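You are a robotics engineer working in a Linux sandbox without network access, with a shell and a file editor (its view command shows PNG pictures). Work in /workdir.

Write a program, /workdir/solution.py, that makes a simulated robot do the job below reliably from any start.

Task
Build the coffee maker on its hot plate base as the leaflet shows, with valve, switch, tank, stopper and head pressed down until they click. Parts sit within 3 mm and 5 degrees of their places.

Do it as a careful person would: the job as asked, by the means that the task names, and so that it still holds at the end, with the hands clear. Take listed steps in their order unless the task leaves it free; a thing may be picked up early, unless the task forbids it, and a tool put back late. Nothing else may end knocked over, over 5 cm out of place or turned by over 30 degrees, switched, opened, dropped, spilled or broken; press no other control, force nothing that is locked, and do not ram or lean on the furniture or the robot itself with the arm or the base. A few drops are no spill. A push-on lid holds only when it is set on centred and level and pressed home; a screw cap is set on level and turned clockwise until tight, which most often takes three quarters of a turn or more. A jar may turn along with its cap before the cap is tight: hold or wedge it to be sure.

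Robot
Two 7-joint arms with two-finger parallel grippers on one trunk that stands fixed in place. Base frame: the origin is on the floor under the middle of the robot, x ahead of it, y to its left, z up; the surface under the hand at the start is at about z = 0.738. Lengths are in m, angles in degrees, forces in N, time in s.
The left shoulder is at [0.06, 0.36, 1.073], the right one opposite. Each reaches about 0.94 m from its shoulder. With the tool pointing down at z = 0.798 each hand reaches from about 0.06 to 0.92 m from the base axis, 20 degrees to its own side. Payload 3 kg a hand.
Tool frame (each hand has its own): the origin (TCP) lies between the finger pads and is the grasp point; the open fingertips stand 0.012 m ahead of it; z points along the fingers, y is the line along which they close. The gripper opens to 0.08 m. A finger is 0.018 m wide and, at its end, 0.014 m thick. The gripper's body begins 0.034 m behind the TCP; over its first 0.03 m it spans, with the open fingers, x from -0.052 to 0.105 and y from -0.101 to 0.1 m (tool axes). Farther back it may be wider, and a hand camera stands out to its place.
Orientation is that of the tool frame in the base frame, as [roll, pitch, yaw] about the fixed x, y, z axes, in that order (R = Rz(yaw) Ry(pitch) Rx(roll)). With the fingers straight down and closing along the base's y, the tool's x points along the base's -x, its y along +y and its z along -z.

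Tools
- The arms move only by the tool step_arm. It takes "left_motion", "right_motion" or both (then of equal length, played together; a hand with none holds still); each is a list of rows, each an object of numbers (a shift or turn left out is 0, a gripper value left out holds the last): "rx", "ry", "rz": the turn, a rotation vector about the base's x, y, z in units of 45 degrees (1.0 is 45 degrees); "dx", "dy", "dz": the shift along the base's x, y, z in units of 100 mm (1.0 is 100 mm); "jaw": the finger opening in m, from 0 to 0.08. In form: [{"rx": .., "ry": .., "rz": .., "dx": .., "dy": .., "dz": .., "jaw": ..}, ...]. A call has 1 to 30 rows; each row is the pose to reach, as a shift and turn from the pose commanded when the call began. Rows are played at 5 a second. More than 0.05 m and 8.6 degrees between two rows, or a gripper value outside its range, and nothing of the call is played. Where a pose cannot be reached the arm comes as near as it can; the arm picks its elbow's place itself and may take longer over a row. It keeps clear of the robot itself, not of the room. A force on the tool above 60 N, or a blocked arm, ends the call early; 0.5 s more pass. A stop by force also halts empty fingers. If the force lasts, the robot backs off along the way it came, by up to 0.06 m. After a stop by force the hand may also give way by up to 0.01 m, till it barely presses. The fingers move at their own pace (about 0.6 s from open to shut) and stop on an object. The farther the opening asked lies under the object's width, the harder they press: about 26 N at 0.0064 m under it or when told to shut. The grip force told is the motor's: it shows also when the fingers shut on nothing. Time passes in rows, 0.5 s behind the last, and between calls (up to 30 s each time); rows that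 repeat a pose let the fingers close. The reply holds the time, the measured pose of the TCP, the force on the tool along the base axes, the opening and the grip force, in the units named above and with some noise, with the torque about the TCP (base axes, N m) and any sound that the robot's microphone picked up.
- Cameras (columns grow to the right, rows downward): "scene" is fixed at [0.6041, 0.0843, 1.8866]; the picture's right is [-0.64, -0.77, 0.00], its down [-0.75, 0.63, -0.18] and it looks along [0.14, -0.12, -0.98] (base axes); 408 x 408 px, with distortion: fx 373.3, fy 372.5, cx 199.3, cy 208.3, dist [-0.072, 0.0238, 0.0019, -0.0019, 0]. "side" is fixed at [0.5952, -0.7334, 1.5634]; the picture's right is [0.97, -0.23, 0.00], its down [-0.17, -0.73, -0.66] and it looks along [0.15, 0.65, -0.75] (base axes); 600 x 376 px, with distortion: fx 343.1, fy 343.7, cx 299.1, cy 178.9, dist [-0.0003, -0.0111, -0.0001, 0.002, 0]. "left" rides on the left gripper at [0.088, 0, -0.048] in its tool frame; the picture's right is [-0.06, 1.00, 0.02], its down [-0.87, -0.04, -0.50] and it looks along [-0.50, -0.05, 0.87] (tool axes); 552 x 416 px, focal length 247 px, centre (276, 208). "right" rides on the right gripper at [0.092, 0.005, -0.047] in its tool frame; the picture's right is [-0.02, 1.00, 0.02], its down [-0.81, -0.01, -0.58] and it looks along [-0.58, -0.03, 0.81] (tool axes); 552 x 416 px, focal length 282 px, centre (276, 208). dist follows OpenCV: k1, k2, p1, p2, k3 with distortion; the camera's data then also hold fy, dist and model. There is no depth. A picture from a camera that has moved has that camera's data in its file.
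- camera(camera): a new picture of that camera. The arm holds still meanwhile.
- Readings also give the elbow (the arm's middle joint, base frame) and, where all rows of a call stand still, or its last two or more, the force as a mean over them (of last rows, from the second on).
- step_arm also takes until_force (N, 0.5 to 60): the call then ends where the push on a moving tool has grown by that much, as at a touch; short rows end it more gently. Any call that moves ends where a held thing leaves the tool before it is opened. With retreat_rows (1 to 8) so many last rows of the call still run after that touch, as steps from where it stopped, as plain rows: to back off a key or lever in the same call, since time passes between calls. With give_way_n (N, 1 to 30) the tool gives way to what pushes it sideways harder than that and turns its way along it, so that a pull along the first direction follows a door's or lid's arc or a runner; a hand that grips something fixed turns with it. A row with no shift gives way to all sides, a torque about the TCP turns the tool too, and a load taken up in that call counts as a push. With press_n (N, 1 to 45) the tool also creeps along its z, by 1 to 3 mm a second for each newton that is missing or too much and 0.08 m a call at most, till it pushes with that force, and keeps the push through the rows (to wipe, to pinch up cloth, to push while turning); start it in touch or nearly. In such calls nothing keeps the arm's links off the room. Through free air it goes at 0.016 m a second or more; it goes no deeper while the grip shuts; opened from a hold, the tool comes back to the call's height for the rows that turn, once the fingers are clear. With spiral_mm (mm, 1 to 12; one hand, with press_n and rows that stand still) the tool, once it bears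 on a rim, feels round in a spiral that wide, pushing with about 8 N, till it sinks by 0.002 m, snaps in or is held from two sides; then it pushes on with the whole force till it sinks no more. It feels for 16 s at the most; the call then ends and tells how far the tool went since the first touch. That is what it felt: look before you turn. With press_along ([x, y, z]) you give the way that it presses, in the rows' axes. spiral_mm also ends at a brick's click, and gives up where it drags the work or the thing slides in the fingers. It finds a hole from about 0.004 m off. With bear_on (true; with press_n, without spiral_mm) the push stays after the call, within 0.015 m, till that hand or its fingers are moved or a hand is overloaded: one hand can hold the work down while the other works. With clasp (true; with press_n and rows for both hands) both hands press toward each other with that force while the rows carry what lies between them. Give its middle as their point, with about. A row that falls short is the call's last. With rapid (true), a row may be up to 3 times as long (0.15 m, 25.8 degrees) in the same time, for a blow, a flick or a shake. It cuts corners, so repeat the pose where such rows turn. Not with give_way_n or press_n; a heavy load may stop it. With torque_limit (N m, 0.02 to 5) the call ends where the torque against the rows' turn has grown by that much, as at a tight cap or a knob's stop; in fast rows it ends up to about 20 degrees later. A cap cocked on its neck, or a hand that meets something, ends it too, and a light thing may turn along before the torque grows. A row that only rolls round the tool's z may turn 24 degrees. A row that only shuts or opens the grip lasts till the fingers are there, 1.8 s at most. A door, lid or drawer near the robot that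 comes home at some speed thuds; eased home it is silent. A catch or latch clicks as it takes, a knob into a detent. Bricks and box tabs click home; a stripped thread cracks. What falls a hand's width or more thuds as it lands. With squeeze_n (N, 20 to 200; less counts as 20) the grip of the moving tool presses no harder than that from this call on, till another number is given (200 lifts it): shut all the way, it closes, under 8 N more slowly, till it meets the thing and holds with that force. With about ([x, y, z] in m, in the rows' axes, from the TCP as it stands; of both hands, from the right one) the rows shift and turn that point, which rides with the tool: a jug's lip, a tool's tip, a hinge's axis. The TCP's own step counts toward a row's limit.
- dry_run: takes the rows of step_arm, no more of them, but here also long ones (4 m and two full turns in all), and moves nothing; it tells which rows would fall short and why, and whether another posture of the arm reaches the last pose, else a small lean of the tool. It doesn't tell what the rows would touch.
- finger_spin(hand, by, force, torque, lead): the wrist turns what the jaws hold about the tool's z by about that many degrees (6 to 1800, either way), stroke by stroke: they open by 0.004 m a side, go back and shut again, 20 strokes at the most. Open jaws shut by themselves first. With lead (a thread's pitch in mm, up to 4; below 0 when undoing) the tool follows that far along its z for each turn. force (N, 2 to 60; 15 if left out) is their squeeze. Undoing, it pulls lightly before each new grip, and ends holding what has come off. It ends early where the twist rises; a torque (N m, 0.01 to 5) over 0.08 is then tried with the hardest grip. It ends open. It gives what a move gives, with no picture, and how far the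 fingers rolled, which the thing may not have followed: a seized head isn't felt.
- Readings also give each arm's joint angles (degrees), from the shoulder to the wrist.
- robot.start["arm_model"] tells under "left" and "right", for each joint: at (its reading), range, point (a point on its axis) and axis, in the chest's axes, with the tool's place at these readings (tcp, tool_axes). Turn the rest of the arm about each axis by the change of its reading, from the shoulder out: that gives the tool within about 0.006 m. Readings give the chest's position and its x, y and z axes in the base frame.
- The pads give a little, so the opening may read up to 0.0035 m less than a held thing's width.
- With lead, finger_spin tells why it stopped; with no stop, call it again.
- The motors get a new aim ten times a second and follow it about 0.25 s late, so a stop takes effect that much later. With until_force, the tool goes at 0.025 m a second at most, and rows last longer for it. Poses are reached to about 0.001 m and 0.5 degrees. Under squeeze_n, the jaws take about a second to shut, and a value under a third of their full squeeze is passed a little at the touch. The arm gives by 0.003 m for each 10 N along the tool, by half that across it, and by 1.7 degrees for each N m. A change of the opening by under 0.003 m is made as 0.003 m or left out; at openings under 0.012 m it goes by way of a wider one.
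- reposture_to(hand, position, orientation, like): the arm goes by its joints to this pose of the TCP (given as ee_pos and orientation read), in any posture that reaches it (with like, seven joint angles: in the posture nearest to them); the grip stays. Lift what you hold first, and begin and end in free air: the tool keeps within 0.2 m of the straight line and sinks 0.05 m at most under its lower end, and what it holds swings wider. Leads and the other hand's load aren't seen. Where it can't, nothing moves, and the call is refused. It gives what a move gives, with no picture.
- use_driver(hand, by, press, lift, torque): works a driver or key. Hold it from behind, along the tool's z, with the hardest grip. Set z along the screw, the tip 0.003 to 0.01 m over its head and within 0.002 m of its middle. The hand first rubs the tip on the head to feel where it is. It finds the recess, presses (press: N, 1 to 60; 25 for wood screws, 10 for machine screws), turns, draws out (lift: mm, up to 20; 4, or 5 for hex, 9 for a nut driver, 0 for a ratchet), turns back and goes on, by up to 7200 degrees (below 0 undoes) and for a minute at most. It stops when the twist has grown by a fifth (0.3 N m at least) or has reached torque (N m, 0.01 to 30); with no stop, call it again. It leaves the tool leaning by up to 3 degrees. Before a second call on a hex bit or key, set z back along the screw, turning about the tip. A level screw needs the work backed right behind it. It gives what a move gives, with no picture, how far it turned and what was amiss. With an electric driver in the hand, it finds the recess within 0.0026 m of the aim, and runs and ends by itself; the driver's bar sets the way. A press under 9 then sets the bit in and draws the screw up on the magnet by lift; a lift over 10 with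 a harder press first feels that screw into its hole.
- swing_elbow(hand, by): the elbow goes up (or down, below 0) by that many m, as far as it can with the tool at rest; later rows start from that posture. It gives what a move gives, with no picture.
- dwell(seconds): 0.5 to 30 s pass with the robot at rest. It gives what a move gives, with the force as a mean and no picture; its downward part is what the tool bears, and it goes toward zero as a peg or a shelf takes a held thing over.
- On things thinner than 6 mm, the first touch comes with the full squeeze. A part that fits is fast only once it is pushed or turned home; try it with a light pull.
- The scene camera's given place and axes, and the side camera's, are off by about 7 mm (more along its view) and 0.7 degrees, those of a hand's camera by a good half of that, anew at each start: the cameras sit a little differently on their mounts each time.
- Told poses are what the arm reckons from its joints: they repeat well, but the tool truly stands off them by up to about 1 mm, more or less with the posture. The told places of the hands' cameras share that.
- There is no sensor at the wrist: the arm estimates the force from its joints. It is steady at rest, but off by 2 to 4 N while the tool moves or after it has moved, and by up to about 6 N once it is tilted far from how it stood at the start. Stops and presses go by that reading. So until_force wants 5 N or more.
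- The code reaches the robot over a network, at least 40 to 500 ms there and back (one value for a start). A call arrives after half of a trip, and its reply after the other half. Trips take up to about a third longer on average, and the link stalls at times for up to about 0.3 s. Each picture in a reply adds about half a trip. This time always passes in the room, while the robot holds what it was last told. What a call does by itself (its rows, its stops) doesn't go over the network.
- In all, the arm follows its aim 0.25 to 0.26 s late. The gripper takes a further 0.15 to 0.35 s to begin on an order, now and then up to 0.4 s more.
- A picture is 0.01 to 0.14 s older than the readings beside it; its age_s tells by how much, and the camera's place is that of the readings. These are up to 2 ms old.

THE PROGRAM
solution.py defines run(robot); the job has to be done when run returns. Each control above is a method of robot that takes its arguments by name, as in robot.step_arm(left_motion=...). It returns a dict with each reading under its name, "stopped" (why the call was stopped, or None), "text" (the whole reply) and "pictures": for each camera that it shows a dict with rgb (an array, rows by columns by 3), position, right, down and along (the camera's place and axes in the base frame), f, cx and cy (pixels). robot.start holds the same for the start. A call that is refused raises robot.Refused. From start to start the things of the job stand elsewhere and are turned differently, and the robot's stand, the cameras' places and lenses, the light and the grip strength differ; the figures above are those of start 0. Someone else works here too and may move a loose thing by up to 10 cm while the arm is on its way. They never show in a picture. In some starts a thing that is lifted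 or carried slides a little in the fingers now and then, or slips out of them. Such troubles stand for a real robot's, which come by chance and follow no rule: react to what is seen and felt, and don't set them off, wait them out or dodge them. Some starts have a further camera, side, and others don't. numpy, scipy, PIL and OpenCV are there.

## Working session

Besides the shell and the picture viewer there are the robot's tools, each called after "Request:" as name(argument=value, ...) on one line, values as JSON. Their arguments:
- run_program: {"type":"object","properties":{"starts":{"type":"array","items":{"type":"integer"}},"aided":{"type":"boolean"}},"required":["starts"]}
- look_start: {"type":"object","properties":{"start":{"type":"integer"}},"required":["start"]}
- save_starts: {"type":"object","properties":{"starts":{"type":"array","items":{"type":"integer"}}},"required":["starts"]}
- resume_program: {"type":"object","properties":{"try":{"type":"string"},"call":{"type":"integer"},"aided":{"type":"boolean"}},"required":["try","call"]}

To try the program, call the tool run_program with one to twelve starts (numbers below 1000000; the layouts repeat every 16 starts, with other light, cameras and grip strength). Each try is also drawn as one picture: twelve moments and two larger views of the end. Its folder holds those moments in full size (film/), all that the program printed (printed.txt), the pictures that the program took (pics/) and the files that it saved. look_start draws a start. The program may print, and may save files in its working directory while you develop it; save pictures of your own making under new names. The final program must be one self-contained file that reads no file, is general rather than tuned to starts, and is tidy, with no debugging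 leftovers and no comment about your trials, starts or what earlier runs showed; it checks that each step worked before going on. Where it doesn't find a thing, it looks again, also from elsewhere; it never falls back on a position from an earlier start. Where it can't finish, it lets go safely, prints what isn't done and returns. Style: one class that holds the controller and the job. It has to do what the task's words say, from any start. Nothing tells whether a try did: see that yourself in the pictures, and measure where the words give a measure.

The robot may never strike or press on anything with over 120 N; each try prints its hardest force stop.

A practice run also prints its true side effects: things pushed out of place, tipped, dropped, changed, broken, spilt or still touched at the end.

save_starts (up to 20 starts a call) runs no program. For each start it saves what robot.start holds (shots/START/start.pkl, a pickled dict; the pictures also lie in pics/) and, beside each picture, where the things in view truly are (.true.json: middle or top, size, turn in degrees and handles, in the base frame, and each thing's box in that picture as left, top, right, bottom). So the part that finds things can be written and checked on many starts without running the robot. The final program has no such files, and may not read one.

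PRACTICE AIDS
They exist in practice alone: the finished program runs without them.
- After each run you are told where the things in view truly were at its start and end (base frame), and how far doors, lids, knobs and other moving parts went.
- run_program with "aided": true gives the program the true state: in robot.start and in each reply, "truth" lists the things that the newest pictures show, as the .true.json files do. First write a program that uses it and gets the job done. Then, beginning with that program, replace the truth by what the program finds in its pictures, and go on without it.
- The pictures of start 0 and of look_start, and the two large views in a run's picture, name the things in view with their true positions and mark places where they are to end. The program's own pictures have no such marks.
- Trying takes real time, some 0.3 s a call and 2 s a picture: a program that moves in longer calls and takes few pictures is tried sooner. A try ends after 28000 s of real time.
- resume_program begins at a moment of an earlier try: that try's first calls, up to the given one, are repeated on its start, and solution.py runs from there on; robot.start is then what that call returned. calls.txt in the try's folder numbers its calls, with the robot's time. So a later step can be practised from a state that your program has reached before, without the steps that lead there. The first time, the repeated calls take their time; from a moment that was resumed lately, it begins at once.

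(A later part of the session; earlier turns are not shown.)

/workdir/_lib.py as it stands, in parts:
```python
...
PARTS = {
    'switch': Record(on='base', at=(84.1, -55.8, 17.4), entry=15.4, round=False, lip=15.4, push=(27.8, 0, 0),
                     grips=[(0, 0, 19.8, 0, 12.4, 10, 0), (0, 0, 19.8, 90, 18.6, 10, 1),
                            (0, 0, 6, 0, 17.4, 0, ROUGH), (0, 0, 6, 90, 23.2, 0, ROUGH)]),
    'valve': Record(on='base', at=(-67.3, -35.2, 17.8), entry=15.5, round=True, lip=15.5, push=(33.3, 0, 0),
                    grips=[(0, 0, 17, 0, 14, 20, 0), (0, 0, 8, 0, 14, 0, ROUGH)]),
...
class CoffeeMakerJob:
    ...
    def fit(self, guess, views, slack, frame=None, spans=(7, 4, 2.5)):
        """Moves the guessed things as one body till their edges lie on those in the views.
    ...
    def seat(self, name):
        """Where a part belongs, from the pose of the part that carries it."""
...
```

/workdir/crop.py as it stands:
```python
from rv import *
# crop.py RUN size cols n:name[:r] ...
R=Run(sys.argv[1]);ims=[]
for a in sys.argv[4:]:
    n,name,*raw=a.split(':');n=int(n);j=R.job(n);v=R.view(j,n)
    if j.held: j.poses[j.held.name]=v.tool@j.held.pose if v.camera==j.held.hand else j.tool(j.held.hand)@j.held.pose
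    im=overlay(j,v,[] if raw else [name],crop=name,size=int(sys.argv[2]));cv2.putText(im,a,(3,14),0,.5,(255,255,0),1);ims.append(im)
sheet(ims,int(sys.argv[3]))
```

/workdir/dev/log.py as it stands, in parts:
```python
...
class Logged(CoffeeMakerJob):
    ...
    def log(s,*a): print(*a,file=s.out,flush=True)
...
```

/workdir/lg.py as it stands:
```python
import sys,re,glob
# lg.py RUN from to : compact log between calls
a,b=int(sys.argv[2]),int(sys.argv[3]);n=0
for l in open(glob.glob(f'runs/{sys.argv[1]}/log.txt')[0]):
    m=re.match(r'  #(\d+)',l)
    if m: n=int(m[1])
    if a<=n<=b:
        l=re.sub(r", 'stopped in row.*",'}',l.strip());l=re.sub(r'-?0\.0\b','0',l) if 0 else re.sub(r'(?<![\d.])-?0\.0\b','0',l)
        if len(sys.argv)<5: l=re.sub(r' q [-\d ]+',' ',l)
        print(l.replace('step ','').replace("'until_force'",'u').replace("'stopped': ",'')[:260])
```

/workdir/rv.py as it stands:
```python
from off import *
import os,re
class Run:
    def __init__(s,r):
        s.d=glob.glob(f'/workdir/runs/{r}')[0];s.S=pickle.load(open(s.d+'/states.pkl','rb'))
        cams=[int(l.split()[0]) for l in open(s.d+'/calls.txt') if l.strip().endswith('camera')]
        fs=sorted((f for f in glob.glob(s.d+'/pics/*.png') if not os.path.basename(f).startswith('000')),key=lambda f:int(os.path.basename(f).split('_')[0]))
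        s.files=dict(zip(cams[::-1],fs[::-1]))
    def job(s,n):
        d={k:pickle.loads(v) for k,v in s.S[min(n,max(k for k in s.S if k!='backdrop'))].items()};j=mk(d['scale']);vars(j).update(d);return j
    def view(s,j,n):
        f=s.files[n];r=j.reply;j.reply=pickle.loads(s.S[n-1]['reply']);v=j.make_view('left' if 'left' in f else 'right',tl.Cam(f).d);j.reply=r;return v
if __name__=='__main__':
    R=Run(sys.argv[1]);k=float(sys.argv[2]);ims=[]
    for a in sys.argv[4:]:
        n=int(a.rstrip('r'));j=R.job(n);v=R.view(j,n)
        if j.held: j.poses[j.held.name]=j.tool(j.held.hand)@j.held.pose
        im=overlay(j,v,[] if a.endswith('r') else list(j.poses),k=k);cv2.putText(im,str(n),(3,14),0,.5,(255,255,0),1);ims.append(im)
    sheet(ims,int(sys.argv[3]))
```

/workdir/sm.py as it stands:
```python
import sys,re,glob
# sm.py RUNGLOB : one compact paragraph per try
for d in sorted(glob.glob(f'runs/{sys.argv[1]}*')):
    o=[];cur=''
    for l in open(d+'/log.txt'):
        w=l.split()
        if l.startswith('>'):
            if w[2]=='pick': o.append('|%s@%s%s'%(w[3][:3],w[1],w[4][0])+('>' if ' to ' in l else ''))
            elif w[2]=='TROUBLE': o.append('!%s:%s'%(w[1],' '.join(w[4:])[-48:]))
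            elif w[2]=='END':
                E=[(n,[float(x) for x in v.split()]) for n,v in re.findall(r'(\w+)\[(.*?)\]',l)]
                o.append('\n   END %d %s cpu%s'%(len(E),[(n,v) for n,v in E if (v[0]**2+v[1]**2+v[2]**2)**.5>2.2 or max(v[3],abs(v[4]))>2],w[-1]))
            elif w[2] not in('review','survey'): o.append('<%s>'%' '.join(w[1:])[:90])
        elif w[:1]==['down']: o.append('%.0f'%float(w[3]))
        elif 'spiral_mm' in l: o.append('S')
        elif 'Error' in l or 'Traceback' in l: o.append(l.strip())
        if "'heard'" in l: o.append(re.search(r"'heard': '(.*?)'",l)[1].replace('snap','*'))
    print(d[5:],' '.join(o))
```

```bash
cd /workdir; python3 sm.py 019 | cut -c1-600; python3 lg.py 019_start115 79 158 | grep -v "^#.* cam\|search " | cut -c1-150 | head -75
```

```text
019_start114 |swi@32r 13 S * 1 |val@60l 14 S 10 * |tub@107r -0 |tan@132l 167 1 * |jug@168r 0 <195 nudge jug> |sto@214r 1 * <242 nudge stopper> |hea@261l 2 * |con@295r 1 |mes@322r 0 |arm@347r 1 1 |cov@373l 0 
   END 11 [('jug', [-2.9, 0.6, 0.4, 0.0, 0.0]), ('stopper', [-3.8, 0.3, 0.1, 0.0, 0.0])] cpu94
019_start115 |jug@32r> |swi@51r 16 S * 1 |val@79l 13 !107:the valve is not to be seen in its seat |tan@113l> !115:something nearby was moved !157:there is no way to take it !157:there is no way to take it !157:there is no way to take it !157:there is no way to take it !157:there is no way to take it !157:there is no way to take it 
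   END 1 [] cpu665
sight_machine base 0.92 665 [-0.3 -1.0 0 0 0 0]
review switch 0.99 144 [-0.5 -0.9 0.2 0 0.1 1.2]
review switch 0.99 146 [0.1 -0.1 0.5 0 0.1 0.8]
> 79 review switch [0.1 -0.2 0.8 -0.1 0.3 1.1] true [0.2 0.5 1.0 0 0] True
> 79 pick valve left 9 [0 0 28.4 0 5.0 0]
#80 r 12 [-162.7 -225.8 216.6]  -> [470.3 -420.0 1107.4] F [-2.7 2.5 1.8] w79.9 g0 
#81 repo r 1 [0 0 0]  -> [470.0 -419.8 1107.1] F [-2.8 3.5 0.9] w79.9 g0 
#82 l 14 [169.8 -280.3 -278.6]  -> [639.5 139.2 829.1] F [-0.1 0.7 -0.2] w23.2 g0 
sight_part valve 1.00 73 [-0.5 -0.5 0 0 0 0]
sight_part valve 1.00 73 [0 0 0 0 0 0]
#84 l 6 [-0.6 -0.5 -32.0]  -> [639.0 139.0 797.3] F [1.1 1.3 -1.0] w23.2 g0 
sight_part valve 1.00 81 [0 -0.2 0 0 0 0]
sight_part valve 1.00 154 [0 0 0 0 0 0]
#86 l 3 [0 -0.1 -4.0]  -> [639.3 138.9 793.3] F [0.3 0.2 0.3] w23.2 g0 
#87 l 8 [0 0 -21.5] {u: 8} -> [639.2 139.0 771.9] F [0.4 1.2 0] w23.2 g0 
#88 l 3 [-0.2 -0.1 -2.9] {u: 8} -> [638.9 138.7 769.0] F [-0.4 0.7 0.4] w23.2 g0 
#89 l 3 [0 0 0]  -> [638.9 138.7 769.1] F [0 0.1 0.1] w12.8 g64 
#90 l 8 [0 0 60.0]  -> [638.4 139.1 828.7] F [-0.1 0.8 -2.3] w12.8 g65 
check_grip valve 1.00 48 [-0.2 -0.1 -0.1 0 -0.1 0]
#92 l 16 [34.5 -138.8 -0.2]  -> [673.5 -0.8 828.8] F [0.4 1.6 -0.4] w12.8 g65 
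check_grip valve 1.00 47 [-0.1 0 0 0 -0.1 0]
sight_machine base 0.96 297 [-0.1 -0.7 0 0 0 -0.1]
#94 l 6 [-0.6 0.3 -18.0] {u: 8} -> [672.5 -0.2 810.7] F [0.4 0.5 0.9] w12.8 g65 
check_grip valve 1.00 49 [-0.1 0 -0.1 0 -0.1 0]
sight_machine base 0.96 260 [0.1 0.1 0 0 0 0]
#96 l 3 [0.1 -0.1 -4.0] {u: 8} -> [672.7 -0.1 806.9] F [1.0 0.8 0.8] w12.8 g65 
#97 l 3 [0 0.2 -3.0] {u: 8} -> [672.6 -0.1 803.8] F [-0.2 0.5 -1.0] w12.8 g65 
#98 l 3 [0.1 0.2 -2.6] {u: 8} -> [673.1 0.7 800.9] F [-1.4 0.6 -0.3] w12.8 g66 
over [-0.6 0.3 17.6 0.1 0.1 0.2] true [-0.3 0.3 17.1 0 0]
#99 l 16 [0 0 -25.6] {u: 6} -> [672.7 0.5 796.3] F [-1.2 0.9 -0.3] w12.8 g65 {'TOUCH'}
#100 l 14 [0 0 -21.0] {u: 6} -> [672.7 0.4 796.3] F [-0.1 1.1 -0.4] w12.8 g65 {'TOUCH'}
down [-0.2 0 13.0 0.1 0.1 0.2] true [0.6 0.5 13.1 0 0]
#101 l 3 [0 0 1.2]  -> [672.7 0.4 797.6] F [-0.1 0 -0.2] w12.8 g65 
#102 l 3 [0 0 0]  -> [672.7 0.4 797.6] F [-0.2 0.1 -0.3] w23.8 g0 
#103 l 8 [0 0 50.0]  -> [673.1 0.3 847.9] F [0.9 1.2 -0.7] w23.8 g0 
#104 l 5 [-21.5 4.9 48.4]  -> [651.5 5.3 895.9] F [0.6 1.7 -1.1] w80.0 g0 
#106 l 12 [15.1 15.8 0.1]  -> [666.8 21.3 895.7] F [-0.6 0 -0.7] w80.0 g0 
sight_machine base 0.91 726 [0.1 -0.1 0 0 0 0.2]
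review valve 0.21 145 [-0.2 -1.7 -0.3 0.2 0 0]
review valve 0.17 105 [0.3 0.4 0 -0.1 0.1 0]
> 107 TROUBLE valve the valve is not to be seen in its seat
#108 l 6 [-20.0 65.0 55.6]  -> [646.6 86.1 951.6] F [0.7 -0.1 0.4] w80.0 g0 
#110 l 12 [87.5 -20.4 0]  -> [734.1 65.7 951.1] F [-1.3 1.5 0.2] w80.0 g0 
#112 l 12 [-24.4 -86.0 16.4]  -> [709.5 -20.1 967.7] F [0.7 0 -0.9] w80.0 g0 
search_fallen valve 0.89 20 [0 -0.2 0.1 1.0 0 0]
> 113 pick tank left 1 [0 0 138.9 3.9 -3.9 89.9] to [710.0 490.0 737.6 0 0 -102.6]
#114 l 28 [85.6 158.3 -31.4]  -> [795.3 138.2 936.9] F [0.7 -0.8 0.2] w72.0 g0 
sight_part tank 0.99 296 [0.7 -0.7 0 0 0 0.2]
sight_part tank 0.99 296 [0 0 0 0 0 0]
check_loose valve 0.20 63 [0 0.4 -0.8 -0.1 0 0]
> 115 TROUBLE valve something nearby was moved
#116 l 5 [-66.5 1.4 15.0]  -> [728.9 139.5 952.2] F [0 0 -2.0] w80.0 g0 
#118 l 12 [69.8 56.7 0]  -> [798.9 196.4 951.9] F [-1.6 1.2 0.8] w80.0 g0 
#120 l 16 [52.3 -74.5 16.7]  -> [850.9 122.1 968.7] F [-0.6 -0.9 -2.0] w80.0 g0 
search_fallen valve 0.09 24 [-1.2 1.2 0 -0.2 -0.2 0]
search_anyhow valve 0.19 139 [0.8 -1.0 4.4 0.9 -0.1 0]
#122 l 7 [-37.6 11.9 121.4]  -> [812.7 133.6 1090.0] F [0.5 -1.8 -1.4] w80.0 g0 
#124 l 9 [-47.3 206.1 -48.8]  -> [766.0 339.9 1041.2] F [0.4 -0.3 -0.3] w80.0 g0 
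#126 l 16 [-125.0 -105.4 -30.7]  -> [641.2 234.0 1010.4] F [0.6 0 0] w80.0 g0 
search_fallen valve 0.43 55 [-0.1 0.5 0.4 4.4 3.8 0]
search_anyhow valve 0.22 105 [1.7 -11.7 1.2 3.8 0.7 0]
#128 l 11 [-171.0 185.4 97.5]  -> [469.9 419.4 1107.9] F [1.1 -0.9 -0.8] w80.0 g0 
#129 repo l 1 [0 0 0]  -> [470.1 420.3 1108.0] F [0.2 -0.4 -0.3] w80.0 g0 
#130 l 13 [209.9 -140.3 -58.0]  -> [679.6 279.6 1049.4] F [0.8 -0.6 0.5] w80.0 g0 
#132 l 13 [-80.0 120.0 30.0]  -> [599.5 399.8 1079.6] F [-0.2 1.0 -1.1] w80.0 g0 
#134 l 10 [20.0 -260.0 -50.0]  -> [620.3 139.3 1029.3] F [-1.1 1.4 -1.2] w80.0 g0 
#136 l 16 [80.0 60.0 0]  -> [699.6 199.6 1029.6] F [1.0 0.7 0.2] w80.0 g0 
#138 l 16 [0 -80.0 0]  -> [699.7 119.5 1030.1] F [-0.7 -0.6 -1.5] w80.0 g0 
#140 l 10 [60.0 280.0 30.0]  -> [759.7 400.4 1059.9] F [0.7 -1.3 1.0] w80.0 g0 
#142 l 28 [-290.0 20.0 47.6]  -> [469.7 419.8 1107.4] F [0.5 1.6 -0.9] w80.0 g0 
#143 repo l 1 [0 0 0]  -> [469.8 420.6 1107.5] F [-0.7 -0.6 1.0] w80.0 g0 
#144 r 13 [210.0 259.8 -57.1]  -> [679.9 -159.6 1050.3] F [-3.1 1.0 0.5] w79.9 g0 
#146 r 13 [-80.0 -120.0 30.0]  -> [600.4 -279.7 1080.1] F [-1.2 2.7 -0.1] w79.9 g0 
#148 r 10 [20.0 260.0 -50.0]  -> [620.2 -19.8 1029.7] F [-0.3 1.6 -1.3] w79.9 g0 
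#150 r 16 [80.0 -60.0 0]  -> [700.1 -80.0 1030.8] F [-2.3 1.3 0.1] w79.9 g0 
```

```bash
cd /workdir && grep -h -B1 -E "left the|leaves|slipped" runs/01[5-9]*/log.txt | grep -v '^--' | sed -E 's/ q [-0-9 ]+//' | cut -c1-170 | head -40; python3 lg.py 019_start114 180 262 | grep -E "^>|over|down|review|sight_part|check_grip" | cut -c1-150
```

```text
  #191 step r 3 [0.0 0.0 0.0]  -> [825.7 -22.8 828.6] F [-0.6 1.1 0.4] w5.9 g29
  #192 step r 8 [0.0 0.0 60.0]  -> [824.9 -22.7 879.1] F [-0.4 1.3 -0.1] w0.0 g23{'stopped': 'the held thing left the tool', 'stopped in row 6 (right hand)': 'the held th
  #193 cam right 
> 193 TROUBLE jug the jug slipped out
  #77 step l 3 [0.0 0.0 0.0]  -> [612.8 194.0 769.6] F [-0.1 0.9 1.2] w13.2 g67
  #78 step l 8 [0.0 0.0 60.0]  -> [613.2 194.5 829.0] F [-0.7 -0.1 1.1] w0.0 g51{'stopped': 'the held thing left the tool', 'stopped in row 8 (left hand)': 'the held thin
  #79 cam left 
> 79 TROUBLE valve the valve slipped out
  #308 step r 3 [0.0 0.0 0.0]  -> [740.1 -169.2 781.2] F [1.4 0.2 -1.4] w6.7 g61
  #309 step r 8 [0.0 0.0 60.0]  -> [739.3 -169.2 841.1] F [1.9 0.5 -1.1] w0.0 g45{'stopped': 'the held thing left the tool', 'stopped in row 8 (right hand)': 'the held th
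  #310 cam right 
> 310 TROUBLE mesh the mesh slipped out
    check_grip cover 0.99 137 [-0.1 0.0 0.2 0.0 0.0 0.0]
  #341 step l 29 [-14.8 -376.4 195.8]  -> [696.7 431.0 944.6] F [-0.4 1.0 3.4] w0.0 g49{'stopped': 'the held thing left the tool', 'heard': 'thud', 'stopped in row 6 (lef
> 341 TROUBLE cover stopped in row 6 (left hand): the held thing left the tool; the commanded pose is now the measured one
  #166 step r 3 [0.0 0.0 0.0]  -> [788.1 -167.8 828.0] F [-1.0 1.0 2.6] w15.9 g35
  #167 step r 8 [0.0 0.0 60.0]  -> [788.1 -168.4 878.9] F [-0.6 0.7 -0.2] w0.0 g28{'stopped': 'the held thing left the tool', 'stopped in row 6 (right hand)': 'the held t
  #168 cam right 
> 168 TROUBLE jug the jug slipped out
  #73 step l 3 [0.0 0.0 0.0]  -> [589.0 273.5 765.9] F [-0.7 -1.2 0.1] w13.6 g29
  #74 step l 8 [0.0 0.0 60.0]  -> [588.8 273.6 820.5] F [-1.3 -1.0 -1.3] w0.0 g23{'stopped': 'the held thing left the tool', 'stopped in row 6 (left hand)': 'the held thi
  #75 cam left 
> 75 TROUBLE valve the valve slipped out
    check_grip stopper 0.96 196 [0.0 -0.0 0.5 0.1 0.5 -0.0]
  #226 step r 29 [-2.0 244.0 96.9]  -> [702.0 -102.5 841.1] F [1.2 1.3 1.0] w0.0 g45{'stopped': 'the held thing left the tool', 'stopped in row 6 (right hand)': 'the held
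> 226 TROUBLE stopper stopped in row 6 (right hand): the held thing left the tool; the commanded pose is now the measured one
check_grip jug 0.49 105 [-0.1 0 -0.2 0 0.1 0.1]
check_grip jug 0.81 112 [-2.0 0 0.7 0.1 0.1 -0.1]
check_grip jug 0.71 211 [0 0 0 0.1 0 -0.1]
check_grip jug 0.67 212 [0 0 0 0 0 -0.1]
over [-0.6 -0.4 6.8 -0.1 0 0.4] true [-0.9 1.6 7.4 1.0 4.0]
down [0.4 0.3 0.4 -0.2 -0.1 -0.2] true [-0.3 2.5 0.4 0 4.0]
review jug 0.76 414 [-1.1 0 0.1 0.1 -0.2 3.9]
review jug 0.81 390 [-0.8 0.3 0.3 -0.1 -0.6 3.4]
> 195 review jug [-1.4 0.3 0.5 -0.1 -0.3 3.8] true [-1.7 2.2 0.4 0 4.0] False
> 195 nudge jug
sight_part jug 0.81 217 [0.1 -0.1 0 0 0 0.1]
sight_part jug 0.81 218 [0 0 0 0 0 0]
sight_part jug 0.78 147 [0 0.1 0 0 0 0.1]
sight_part jug 0.80 356 [0 0 0 0 0 0]
review jug 0.75 410 [-0.4 -0.3 -0.4 0.3 -0.1 -0.2]
review jug 0.76 387 [-0.2 -0.2 0.1 0.1 -0.1 -0.5]
> 214 review jug [-0.2 -0.4 0.4 0 -0.1 -0.5] true [-0.7 0.2 0.4 0 0] False
> 214 pick stopper right 4 [0 -0.1 23.1 2.6 4.5 -60.0]
sight_part stopper 0.95 160 [-0.4 0.5 0 0 0 0]
sight_part stopper 0.95 160 [0 0 0 0 0 0]
sight_part stopper 0.95 306 [0.1 0 0 0 0 0]
sight_part stopper 0.95 467 [0 0 0 0 0 0]
check_grip stopper 0.97 212 [0 0 0 0 0 0]
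check_grip stopper 0.88 203 [0 -0.1 0 0 0 0]
check_grip stopper 0.80 194 [0.1 -0.1 0 0 0 0]
over [-0.1 0.3 10.0 0.1 0 -0.3] true [-0.2 0.2 10.1 0 0]
down [0.4 0 0.9 0.1 0 -0.3] true [-0.2 0.2 1.1 0 0]
review stopper 0.93 203 [-1.2 -1.5 -0.2 0.1 0 0]
review stopper 0.94 201 [-0.3 -0.1 -0.2 0 0 0]
> 242 review stopper [-0.3 -0.1 -0.2 0 0.1 -0.4] true [-0.8 -0.6 0.1 0 0] True
> 242 nudge stopper
sight_part stopper 0.99 108 [0.1 -0.1 0 0 0 0]
sight_part stopper 0.99 108 [0 0 0 0 0 0]
sight_part stopper 1.00 226 [-0.2 0.2 0 0 0 0]
sight_part stopper 0.99 332 [0.1 -0.1 0 0 0 0]
review stopper 0.95 203 [-0.5 0.4 -0.2 0 0.1 0]
review stopper 0.95 204 [-0.1 -0.1 -0.2 0 0.1 0]
> 261 review stopper [-0.1 -0.2 -0.2 0 0.1 -0.6] true [-1.0 0.8 0.1 0 0] True
> 261 pick head left 4 [-22.2 0 24.0 3.9 -3.9 89.9]
```

```bash
cd /workdir && python3 lg.py 019_start114 276 323 | grep -vE "cam|sight_part|check_grip" | cut -c1-130; cat > t15.py <<'E'
from rv import *
R=Run(sys.argv[1]);n=sys.argv[2]
for c in sorted(R.files):
    if int(sys.argv[3])<=c<=int(sys.argv[4]):
        j=R.job(c);v=R.view(j,c)
        if n in j.poses:
            f=j.fit({n:j.poses[n],'jug':j.poses['jug']},[v],(4,4,0,0,0,2),spans=(12,7,4,2.5))
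            if f.count>30: print(c,'%.2f'%f.score,f.count,(np.linalg.inv(j.seat('jug'))@f.pose)[:2,3])
E
export OMP_NUM_THREADS=1; python3 t15.py 019_start114 stopper 255 400;  python3 t15.py 018_start115 stopper 280 400
```

```text
#276 l 6 [-0.2 1.0 -18.0] {u: 8} -> [683.9 30.7 950.0] F [1.8 -0.1 -1.8] w6.2 g42 
sight_machine base 0.91 477 [0 0.1 0 0 0 0]
sight_tube tube 1.00 24 [0.1 0 0 0.2 0.1 0]
sight_machine tank 0.98 162 [0.4 -0.2 0 0 0 0]
#278 l 3 [0.1 -0.4 -4.0] {u: 8} -> [684.1 30.9 945.8] F [1.0 1.1 -2.6] w6.2 g43 
#279 l 3 [-0.3 -0.1 -2.4] {u: 8} -> [683.6 30.6 943.9] F [0.6 0.9 -2.5] w6.2 g43 
#280 l 3 [0.1 0.1 -2.8] {u: 8} -> [683.6 30.8 940.9] F [1.6 1.6 -2.0] w6.2 g43 
over [-0.2 0.1 10.5 0.1 0.1 0.1] true [0.3 0.8 10.3 1.0 1.0]
#281 l 13 [0 0 -18.5] {u: 6} -> [683.9 30.6 932.8] F [0.1 2.3 -1.4] w6.2 g43 {'TOUCH'}
#282 l 9 [0 0 -10.6] {u: 6} -> [683.8 30.5 932.4] F [-0.2 2.0 0.2] w6.2 g43 {'TOUCH'}
down [0.4 0 2.2 0.2 -0.5 -0.1] true [0.3 0.8 2.3 1.0 0]
#283 l 7 [-0.7 0.3 -5.0]  -> [683.6 30.5 931.6] F [0.4 2.8 7.1] w6.2 g43 
#284 l 7 [-0.6 0.4 -5.0]  -> [683.5 30.6 931.5] F [1.4 1.8 13.3] w6.2 g43 
#285 l 7 [-0.5 0.3 -5.0]  -> [683.5 30.4 931.5] F [-0.4 3.0 21.3] w6.2 g43 
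#286 l 7 [-0.7 0.5 -5.0]  -> [683.7 30.5 931.0] F [0.9 1.9 28.4] w6.2 g43 
#287 l 7 [-0.5 0.3 -5.0]  -> [683.6 30.6 930.6] F [-1.9 3.4 35.3] w6.2 g43 {'heard': 'snap'}
#288 l 7 [2.9 -1.9 23.0]  -> [683.5 30.7 930.7] F [-1.3 2.9 1.1] w6.2 g43 
#289 l 3 [0 0 1.3]  -> [683.8 30.5 930.9] F [0.1 2.0 -3.3] w6.2 g43 
#290 l 3 [0 0 0]  -> [682.7 30.4 931.0] F [0.7 1.7 -1.5] w16.1 g0 
#291 l 8 [0 0 50.0]  -> [683.2 30.4 981.0] F [1.5 0.7 -1.8] w16.1 g0 
#292 l 6 [-13.2 -37.7 112.2]  -> [670.6 -7.2 1093.1] F [0.8 0.4 -1.8] w79.8 g0 
#294 l 8 [-14.0 106.0 3.2]  -> [656.2 99.4 1096.7] F [1.7 0.5 -2.0] w79.8 g0 
sight_machine base 0.89 532 [-1.1 -0.2 0 0 0 0.1]
sight_tube tube 1.00 105 [0.1 0 0 0.2 -0.1 0]
sight_machine tank 0.95 132 [0.3 0.2 0 0 0 0.1]
review head 0.92 559 [-0.1 0.4 -0.4 -0.3 0.6 0.3]
review head 0.92 557 [0.6 0.1 0.1 -0.1 -0.1 0]
> 295 review head [1.0 0.2 0.3 0 -0.3 -0.1] true [0.3 0.8 0.3 0 0] True
> 295 pick cone right 4 [-11.1 40.0 56.8 1.3 -9.9 15.0]
#296 l 12 [-186.2 321.1 5.3]  -> [470.1 420.5 1102.0] F [1.7 -0.3 -0.9] w79.8 g0 
#297 repo l 1 [0 0 0]  -> [470.1 420.3 1102.2] F [1.8 0.1 -1.3] w79.8 g0 
#298 r 14 [363.4 125.9 -253.0]  -> [832.6 -294.6 849.2] F [0.6 -1.5 1.3] w13.5 g0 
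#300 r 6 [-0.8 0.2 -32.0]  -> [832.2 -293.9 817.1] F [0.7 -0.6 1.7] w13.5 g0 
#302 r 3 [-0.1 0.2 -4.0]  -> [831.7 -293.7 813.6] F [0.7 -0.3 0.8] w13.5 g0 
#303 r 8 [0 0 -21.5] {u: 8} -> [832.0 -293.8 792.0] F [1.0 -1.0 1.1] w13.5 g0 
#304 r 3 [0.1 0.3 -2.5] {u: 8} -> [831.9 -293.2 789.7] F [0.3 0.8 1.6] w13.5 g0 
#305 r 3 [0 0 0]  -> [832.4 -294.2 791.2] F [1.1 -1.0 3.5] w3.1 g43 
#306 r 8 [0 0 60.0]  -> [831.9 -293.1 849.5] F [3.0 -0.5 -1.3] w2.9 g43 
#308 r 28 [-118.2 316.3 153.6]  -> [714.0 23.0 1003.3] F [1.1 -0.9 0.4] w2.9 g42 
sight_machine base 0.85 628 [0.7 0.2 0 0 0 -0.3]
sight_tube tube 0.98 117 [0.1 0 0 0.3 0 0]
sight_machine head 0.98 341 [0.7 -0.6 0 0 0 0.3]
#310 r 5 [0.1 -1.6 -15.5] {u: 8} -> [714.2 21.8 987.3] F [1.5 -0.4 1.2] w2.9 g43 
sight_machine base 0.82 604 [-0.1 0.3 0 0 0 -0.1]
sight_tube tube 0.96 120 [0.1 0 0 0.3 0 0]
sight_machine head 0.93 276 [0.1 -0.5 0 0 0 0.1]
#312 r 3 [-0.2 -0.2 -4.0] {u: 8} -> [714.1 20.9 983.4] F [1.2 -0.9 0.8] w2.9 g44 
#313 r 3 [-0.2 0.5 -2.4] {u: 8} -> [713.4 21.5 980.9] F [1.6 0.8 1.4] w2.9 g43 
#314 r 3 [0.3 0 -2.4] {u: 8} -> [714.3 21.9 978.8] F [0.8 0.2 2.0] w2.9 g43 
over [0.1 0.7 43.2 0.1 0 0.1] true [0.3 1.0 43.8 1.0 0]
#315 r 14 [0 0 -51.2] {u: 6} -> [714.3 21.2 936.2] F [1.2 0.4 1.8] w2.9 g43 {'TOUCH'}
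down [0.7 0.2 0.7 0.1 -0.1 0.1] true [0.3 1.0 0.8 0 0]
#316 r 3 [0 0 1.2]  -> [714.3 21.4 937.0] F [0.2 0.5 0.6] w2.9 g43 
#317 r 3 [0 0 0]  -> [714.4 21.4 937.1] F [0 0.6 0.9] w12.7 g0 
#318 r 8 [0 0 50.0]  -> [714.0 21.0 987.1] F [1.6 0 -0.4] w12.7 g0 
#319 r 5 [-23.7 -29.6 66.7]  -> [689.8 -8.5 1054.0] F [1.4 0.3 1.0] w79.8 g0 
#321 r 8 [49.5 -80.9 7.0]  -> [740.4 -89.0 1060.5] F [-0.1 -0.9 0.3] w79.8 g0 
sight_machine base 0.70 1098 [-0.4 0.6 0 0 0 -0.2]
sight_tube tube 1.00 89 [0 0 0 0.1 0.1 0]
sight_machine head 0.92 622 [0.2 -0.2 0 0 0 0.3]
review cone 0.89 175 [0 0.5 0 -0.9 -0.2 0]
review cone 0.88 176 [0.6 0.3 0.4 -0.9 -0.1 0]
> 322 review cone [1.0 0.3 0.7 -0.9 -0.4 -0.1] true [0.3 1.0 0.8 0 0] False
> 322 pick mesh right 3 [0 0 46.6 0 0 180.0]
#323 r 13 [-51.3 -325.7 -221.9]  -> [688.6 -415.3 839.4] F [1.1 2.0 0.5] w16.9 g0 
259 0.95 212 [-0.47  0.13]
261 0.90 229 [-0.71  0.06]
275 0.95 112 [-0.36 -0.19]
277 0.97 122 [-0.17 -0.21]
293 0.84 67 [-2.47 -0.61]
295 0.93 64 [-1.67 -0.7 ]
309 1.00 117 [-1.66 -0.95]
311 0.97 102 [-1.75 -1.76]
347 0.82 70 [-0.91 -2.24]
373 0.88 38 [ 2.59 -2.46]
283 0.71 275 [-1.2   3.52]
285 0.90 258 [0.8  1.55]
318 0.89 268 [0.91 0.71]
320 0.86 262 [0.62 0.93]
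335 0.75 95 [-0.21 -1.05]
337 0.86 71 [-0.24 -1.11]
351 0.89 106 [0.06 0.3 ]
353 0.83 89 [-0.18  0.16]
364 0.44 66 [0.29 1.17]
387 0.45 39 [ 0.83 -0.97]
389 1.00 38 [0.44 0.59]
```

```bash
cd /workdir; python3 lg.py 018_start115 236 286 | grep -E "^>|over|down|review|sight_mach|heard" | cut -c1-150; grep -h "^> .*review \(jug\|stopper\)" runs/01[89]*/log.txt | sed 's/-0\.0\b/0/g; s/\b0\.0\b/0/g' | cut -c1-110
```

```text
sight_machine base 0.86 720 [0.1 2.2 0 0 0 0]
review jug 0.86 549 [1.0 0.1 0.2 -0.2 -0.3 -0.1]
review jug 0.86 528 [0 -0.7 0.3 0.2 0.2 -0.2]
> 236 review jug [-0.2 -1.5 0.4 -0.2 0.3 -0.2] true [0.5 -0.1 -0.1 0 0] False
> 236 nudge jug
sight_machine base 0.84 684 [-0.3 0.1 0 0 0 0]
review jug 0.77 530 [-0.7 0.5 -0.2 -0.2 0.3 0.1]
review jug 0.81 503 [-0.1 0.3 0.2 -0.4 0.2 -0.1]
> 255 review jug [0 0.5 0.5 -0.3 0.2 -0.2] true [-0.2 2.9 -0.1 0 0] False
> 255 pick stopper right 4 [0 -0.1 23.2 2.6 4.5 -60.0]
sight_machine base 0.54 548 [0.3 -2.2 0 0 0 0.1]
sight_machine jug 0.63 296 [0 2.1 0 0 0 0.1]
sight_machine base 0.73 553 [0 0.3 0 0 0 0]
sight_machine jug 0.62 272 [0 0.3 0 0 0 0]
over [-0.1 0.1 9.8 0 0.2 0.2] true [-0.4 2.5 10.2 0 0]
down [-0.5 0.4 0.9 0 -0.2 -0.2] true [-0.6 3.5 1.2 0 0]
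#277 r 7 [-0.8 -0.3 -5.0]  -> [685.3 -107.7 879.0] F [-6.6 0.3 24.4] w21.0 g65 {'heard': 'snap'}
sight_machine base 0.69 1020 [-0.7 2.1 0 0 0 -0.2]
sight_machine jug 0.72 298 [0.1 -1.4 0 0 0 0]
review stopper 0.91 226 [0.1 -0.2 -0.2 -0.1 0.2 0]
review stopper 0.92 226 [0.1 -0.3 -0.4 0.1 0.1 0]
> 285 review stopper [0.1 -0.4 -0.6 0.2 0.1 -0.1] true [-0.6 3.5 -0.8 0 0] True
> 285 pick head left 53 [-94.2 -24.0 36.3 11.8 -11.8 89.4] to [860.0 160.0 737.7 0 0 -102.8]
> 216 review jug [0.1 0 -0.4 0.3 0 3.0] true [-0.5 -0.8 -0.7 0 3.0] False
> 235 review jug [-0.5 0.6 0.3 0.3 0.1 0] true [-0.5 -0.8 -0.7 0 -1.0] False
> 264 review stopper [0 0 -0.5 0 0.3 -0.1] true [-1.1 -0.8 -0.5 0 0] True
> 195 review jug [-0.7 -0.9 1.2 0.1 0.2 -0.2] true [-0.3 -0.4 -0.5 0 -1.0] False
> 223 review stopper [-0.2 -0.1 -0.6 0.1 0.2 -0.1] true [-0.3 -0.1 -0.4 0 0] True
> 216 review jug [-0.5 -0.2 0.1 0.2 0 -0.2] true [-1.0 0.1 -0.1 0 0] False
> 244 review stopper [0 -0.1 -0.7 -0.1 0.1 -0.1] true [-1.5 0.6 -0.7 0 0] True
> 192 review jug [-0.5 -2.1 -0.3 0.3 -0.3 2.0] true [-0.8 -1.6 -0.3 0 2.0] False
> 213 review jug [-0.7 0.4 0.3 0.1 -0.2 -0.1] true [-1.4 -0.3 -0.3 0 0] False
> 264 review stopper [-0.2 -0.4 -0.4 -0.2 0.2 -0.4] true [-0.6 -1.7 0.1 0 0] True
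> 285 review stopper [0.1 -0.1 -0.2 0 -0.2 -0.7] true [0.2 0.2 0.1 0 0] True
> 236 review jug [-0.2 -1.5 0.4 -0.2 0.3 -0.2] true [0.5 -0.1 -0.1 0 0] False
> 255 review jug [0 0.5 0.5 -0.3 0.2 -0.2] true [-0.2 2.9 -0.1 0 0] False
> 285 review stopper [0.1 -0.4 -0.6 0.2 0.1 -0.1] true [-0.6 3.5 -0.8 0 0] True
> 195 review jug [-1.4 0.3 0.5 -0.1 -0.3 3.8] true [-1.7 2.2 0.4 0 4.0] False
> 214 review jug [-0.2 -0.4 0.4 0 -0.1 -0.5] true [-0.7 0.2 0.4 0 0] False
> 242 review stopper [-0.3 -0.1 -0.2 0 0.1 -0.4] true [-0.8 -0.6 0.1 0 0] True
> 261 review stopper [-0.1 -0.2 -0.2 0 0.1 -0.6] true [-1.0 0.8 0.1 0 0] True
```

```bash
cd /workdir && export OMP_NUM_THREADS=1; python3 crop.py 018_start115 700 2 234:base 236:base
```

```text
(no output)
```

View /workdir/pics/m.png

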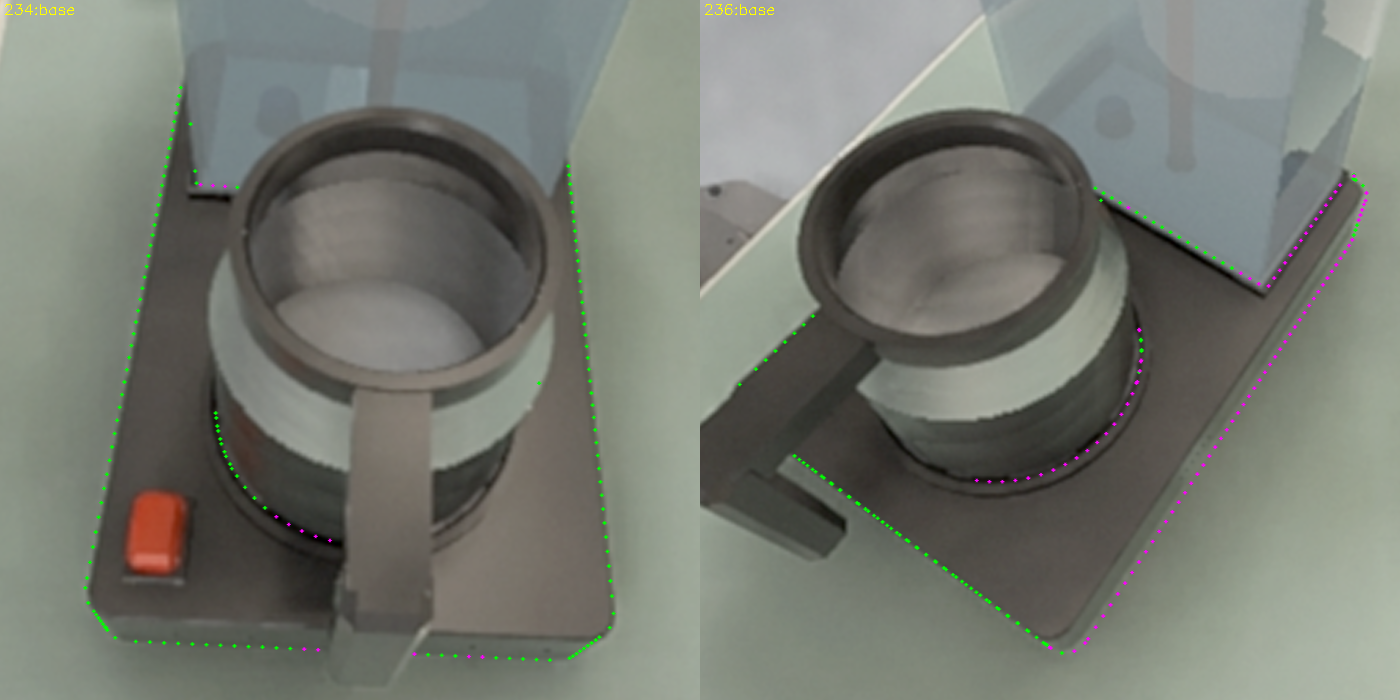

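```bash
cd /workdir && cat > t16.py <<'E'
from rv import *
# spread of the machine fit for different part sets, per step
sets={'base':['base'],'b+sw':['base','switch'],'rigid':['base','switch','tank','head'],'notank':['base','switch','head'],'all':['base']+list(PARTS)}
out={}
for d in sorted(glob.glob('runs/01[689]*')):
    R=Run(os.path.basename(d));L=open(d+'/log.txt').read();rows=[];seen=set()
    for n,p in re.findall(r'^> (\d+) review (\w+)',L,re.M):
        if p in seen: continue
        seen.add(p);n=int(n);j=R.job(n-1);V=[R.view(j,c) for c in (n-2,n)]
        if not rows: B=j.poses['base'].copy()
        if np.linalg.norm((j.poses['base']-B)[:2,3])>4: break
        j.poses['base']=B.copy()
        for m in j.built[1:]:
            if m!='tube': j.poses[m]=j.seat(m)
        rows.append((p,[(np.linalg.inv(B)@j.fit({m:j.poses[m] for m in S if m in j.built},V,(1.5,1.5,0,0,0,1)).pose)[:2,3] for S in sets.values()]))
    if len(rows)<8: continue
    med=np.median([r[1][0] for r in rows],0)
    for p,e in rows: out.setdefault(p,[]).append(np.array(e)-med)
print(list(sets))
for p,e in out.items():
    e=np.linalg.norm(e,axis=2);print('%-8s'%p,len(e),'rms',np.sqrt((e**2).mean(0)),'max',e.max(0))
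E
export OMP_NUM_THREADS=1; timeout 550 python3 t16.py
```

```text
['base', 'b+sw', 'rigid', 'notank', 'all']
switch   14 rms [0.74 0.74 0.74 0.74 0.74] max [1.59 1.59 1.59 1.59 1.59]
valve    14 rms [0.83 0.93 0.93 0.93 0.93] max [1.54 1.7  1.7  1.7  1.7 ]
tube     14 rms [0.55 0.61 0.61 0.61 0.72] max [1.59 1.64 1.64 1.64 1.52]
tank     14 rms [0.36 0.4  0.4  0.4  1.92] max [0.63 0.58 0.58 0.58 4.42]
jug      14 rms [0.44 0.42 0.59 0.42 1.35] max [1.11 0.96 1.21 0.96 4.24]
stopper  14 rms [0.57 0.54 0.54 0.54 1.3 ] max [0.96 0.82 1.14 0.82 3.7 ]
head     14 rms [0.41 0.38 1.   0.38 1.68] max [0.84 0.66 1.71 0.66 3.39]
cone     14 rms [0.62 0.44 0.68 0.63 0.77] max [1.35 1.02 1.77 1.51 1.53]
mesh     13 rms [0.52 0.33 0.61 0.58 1.1 ] max [1.54 0.51 1.51 1.46 2.15]
arm      13 rms [0.59 0.58 0.77 0.71 1.23] max [1.23 1.23 1.52 1.43 2.48]
cover    11 rms [0.5  0.45 0.97 1.03 0.98] max [0.92 0.75 1.77 1.82 1.77]
```

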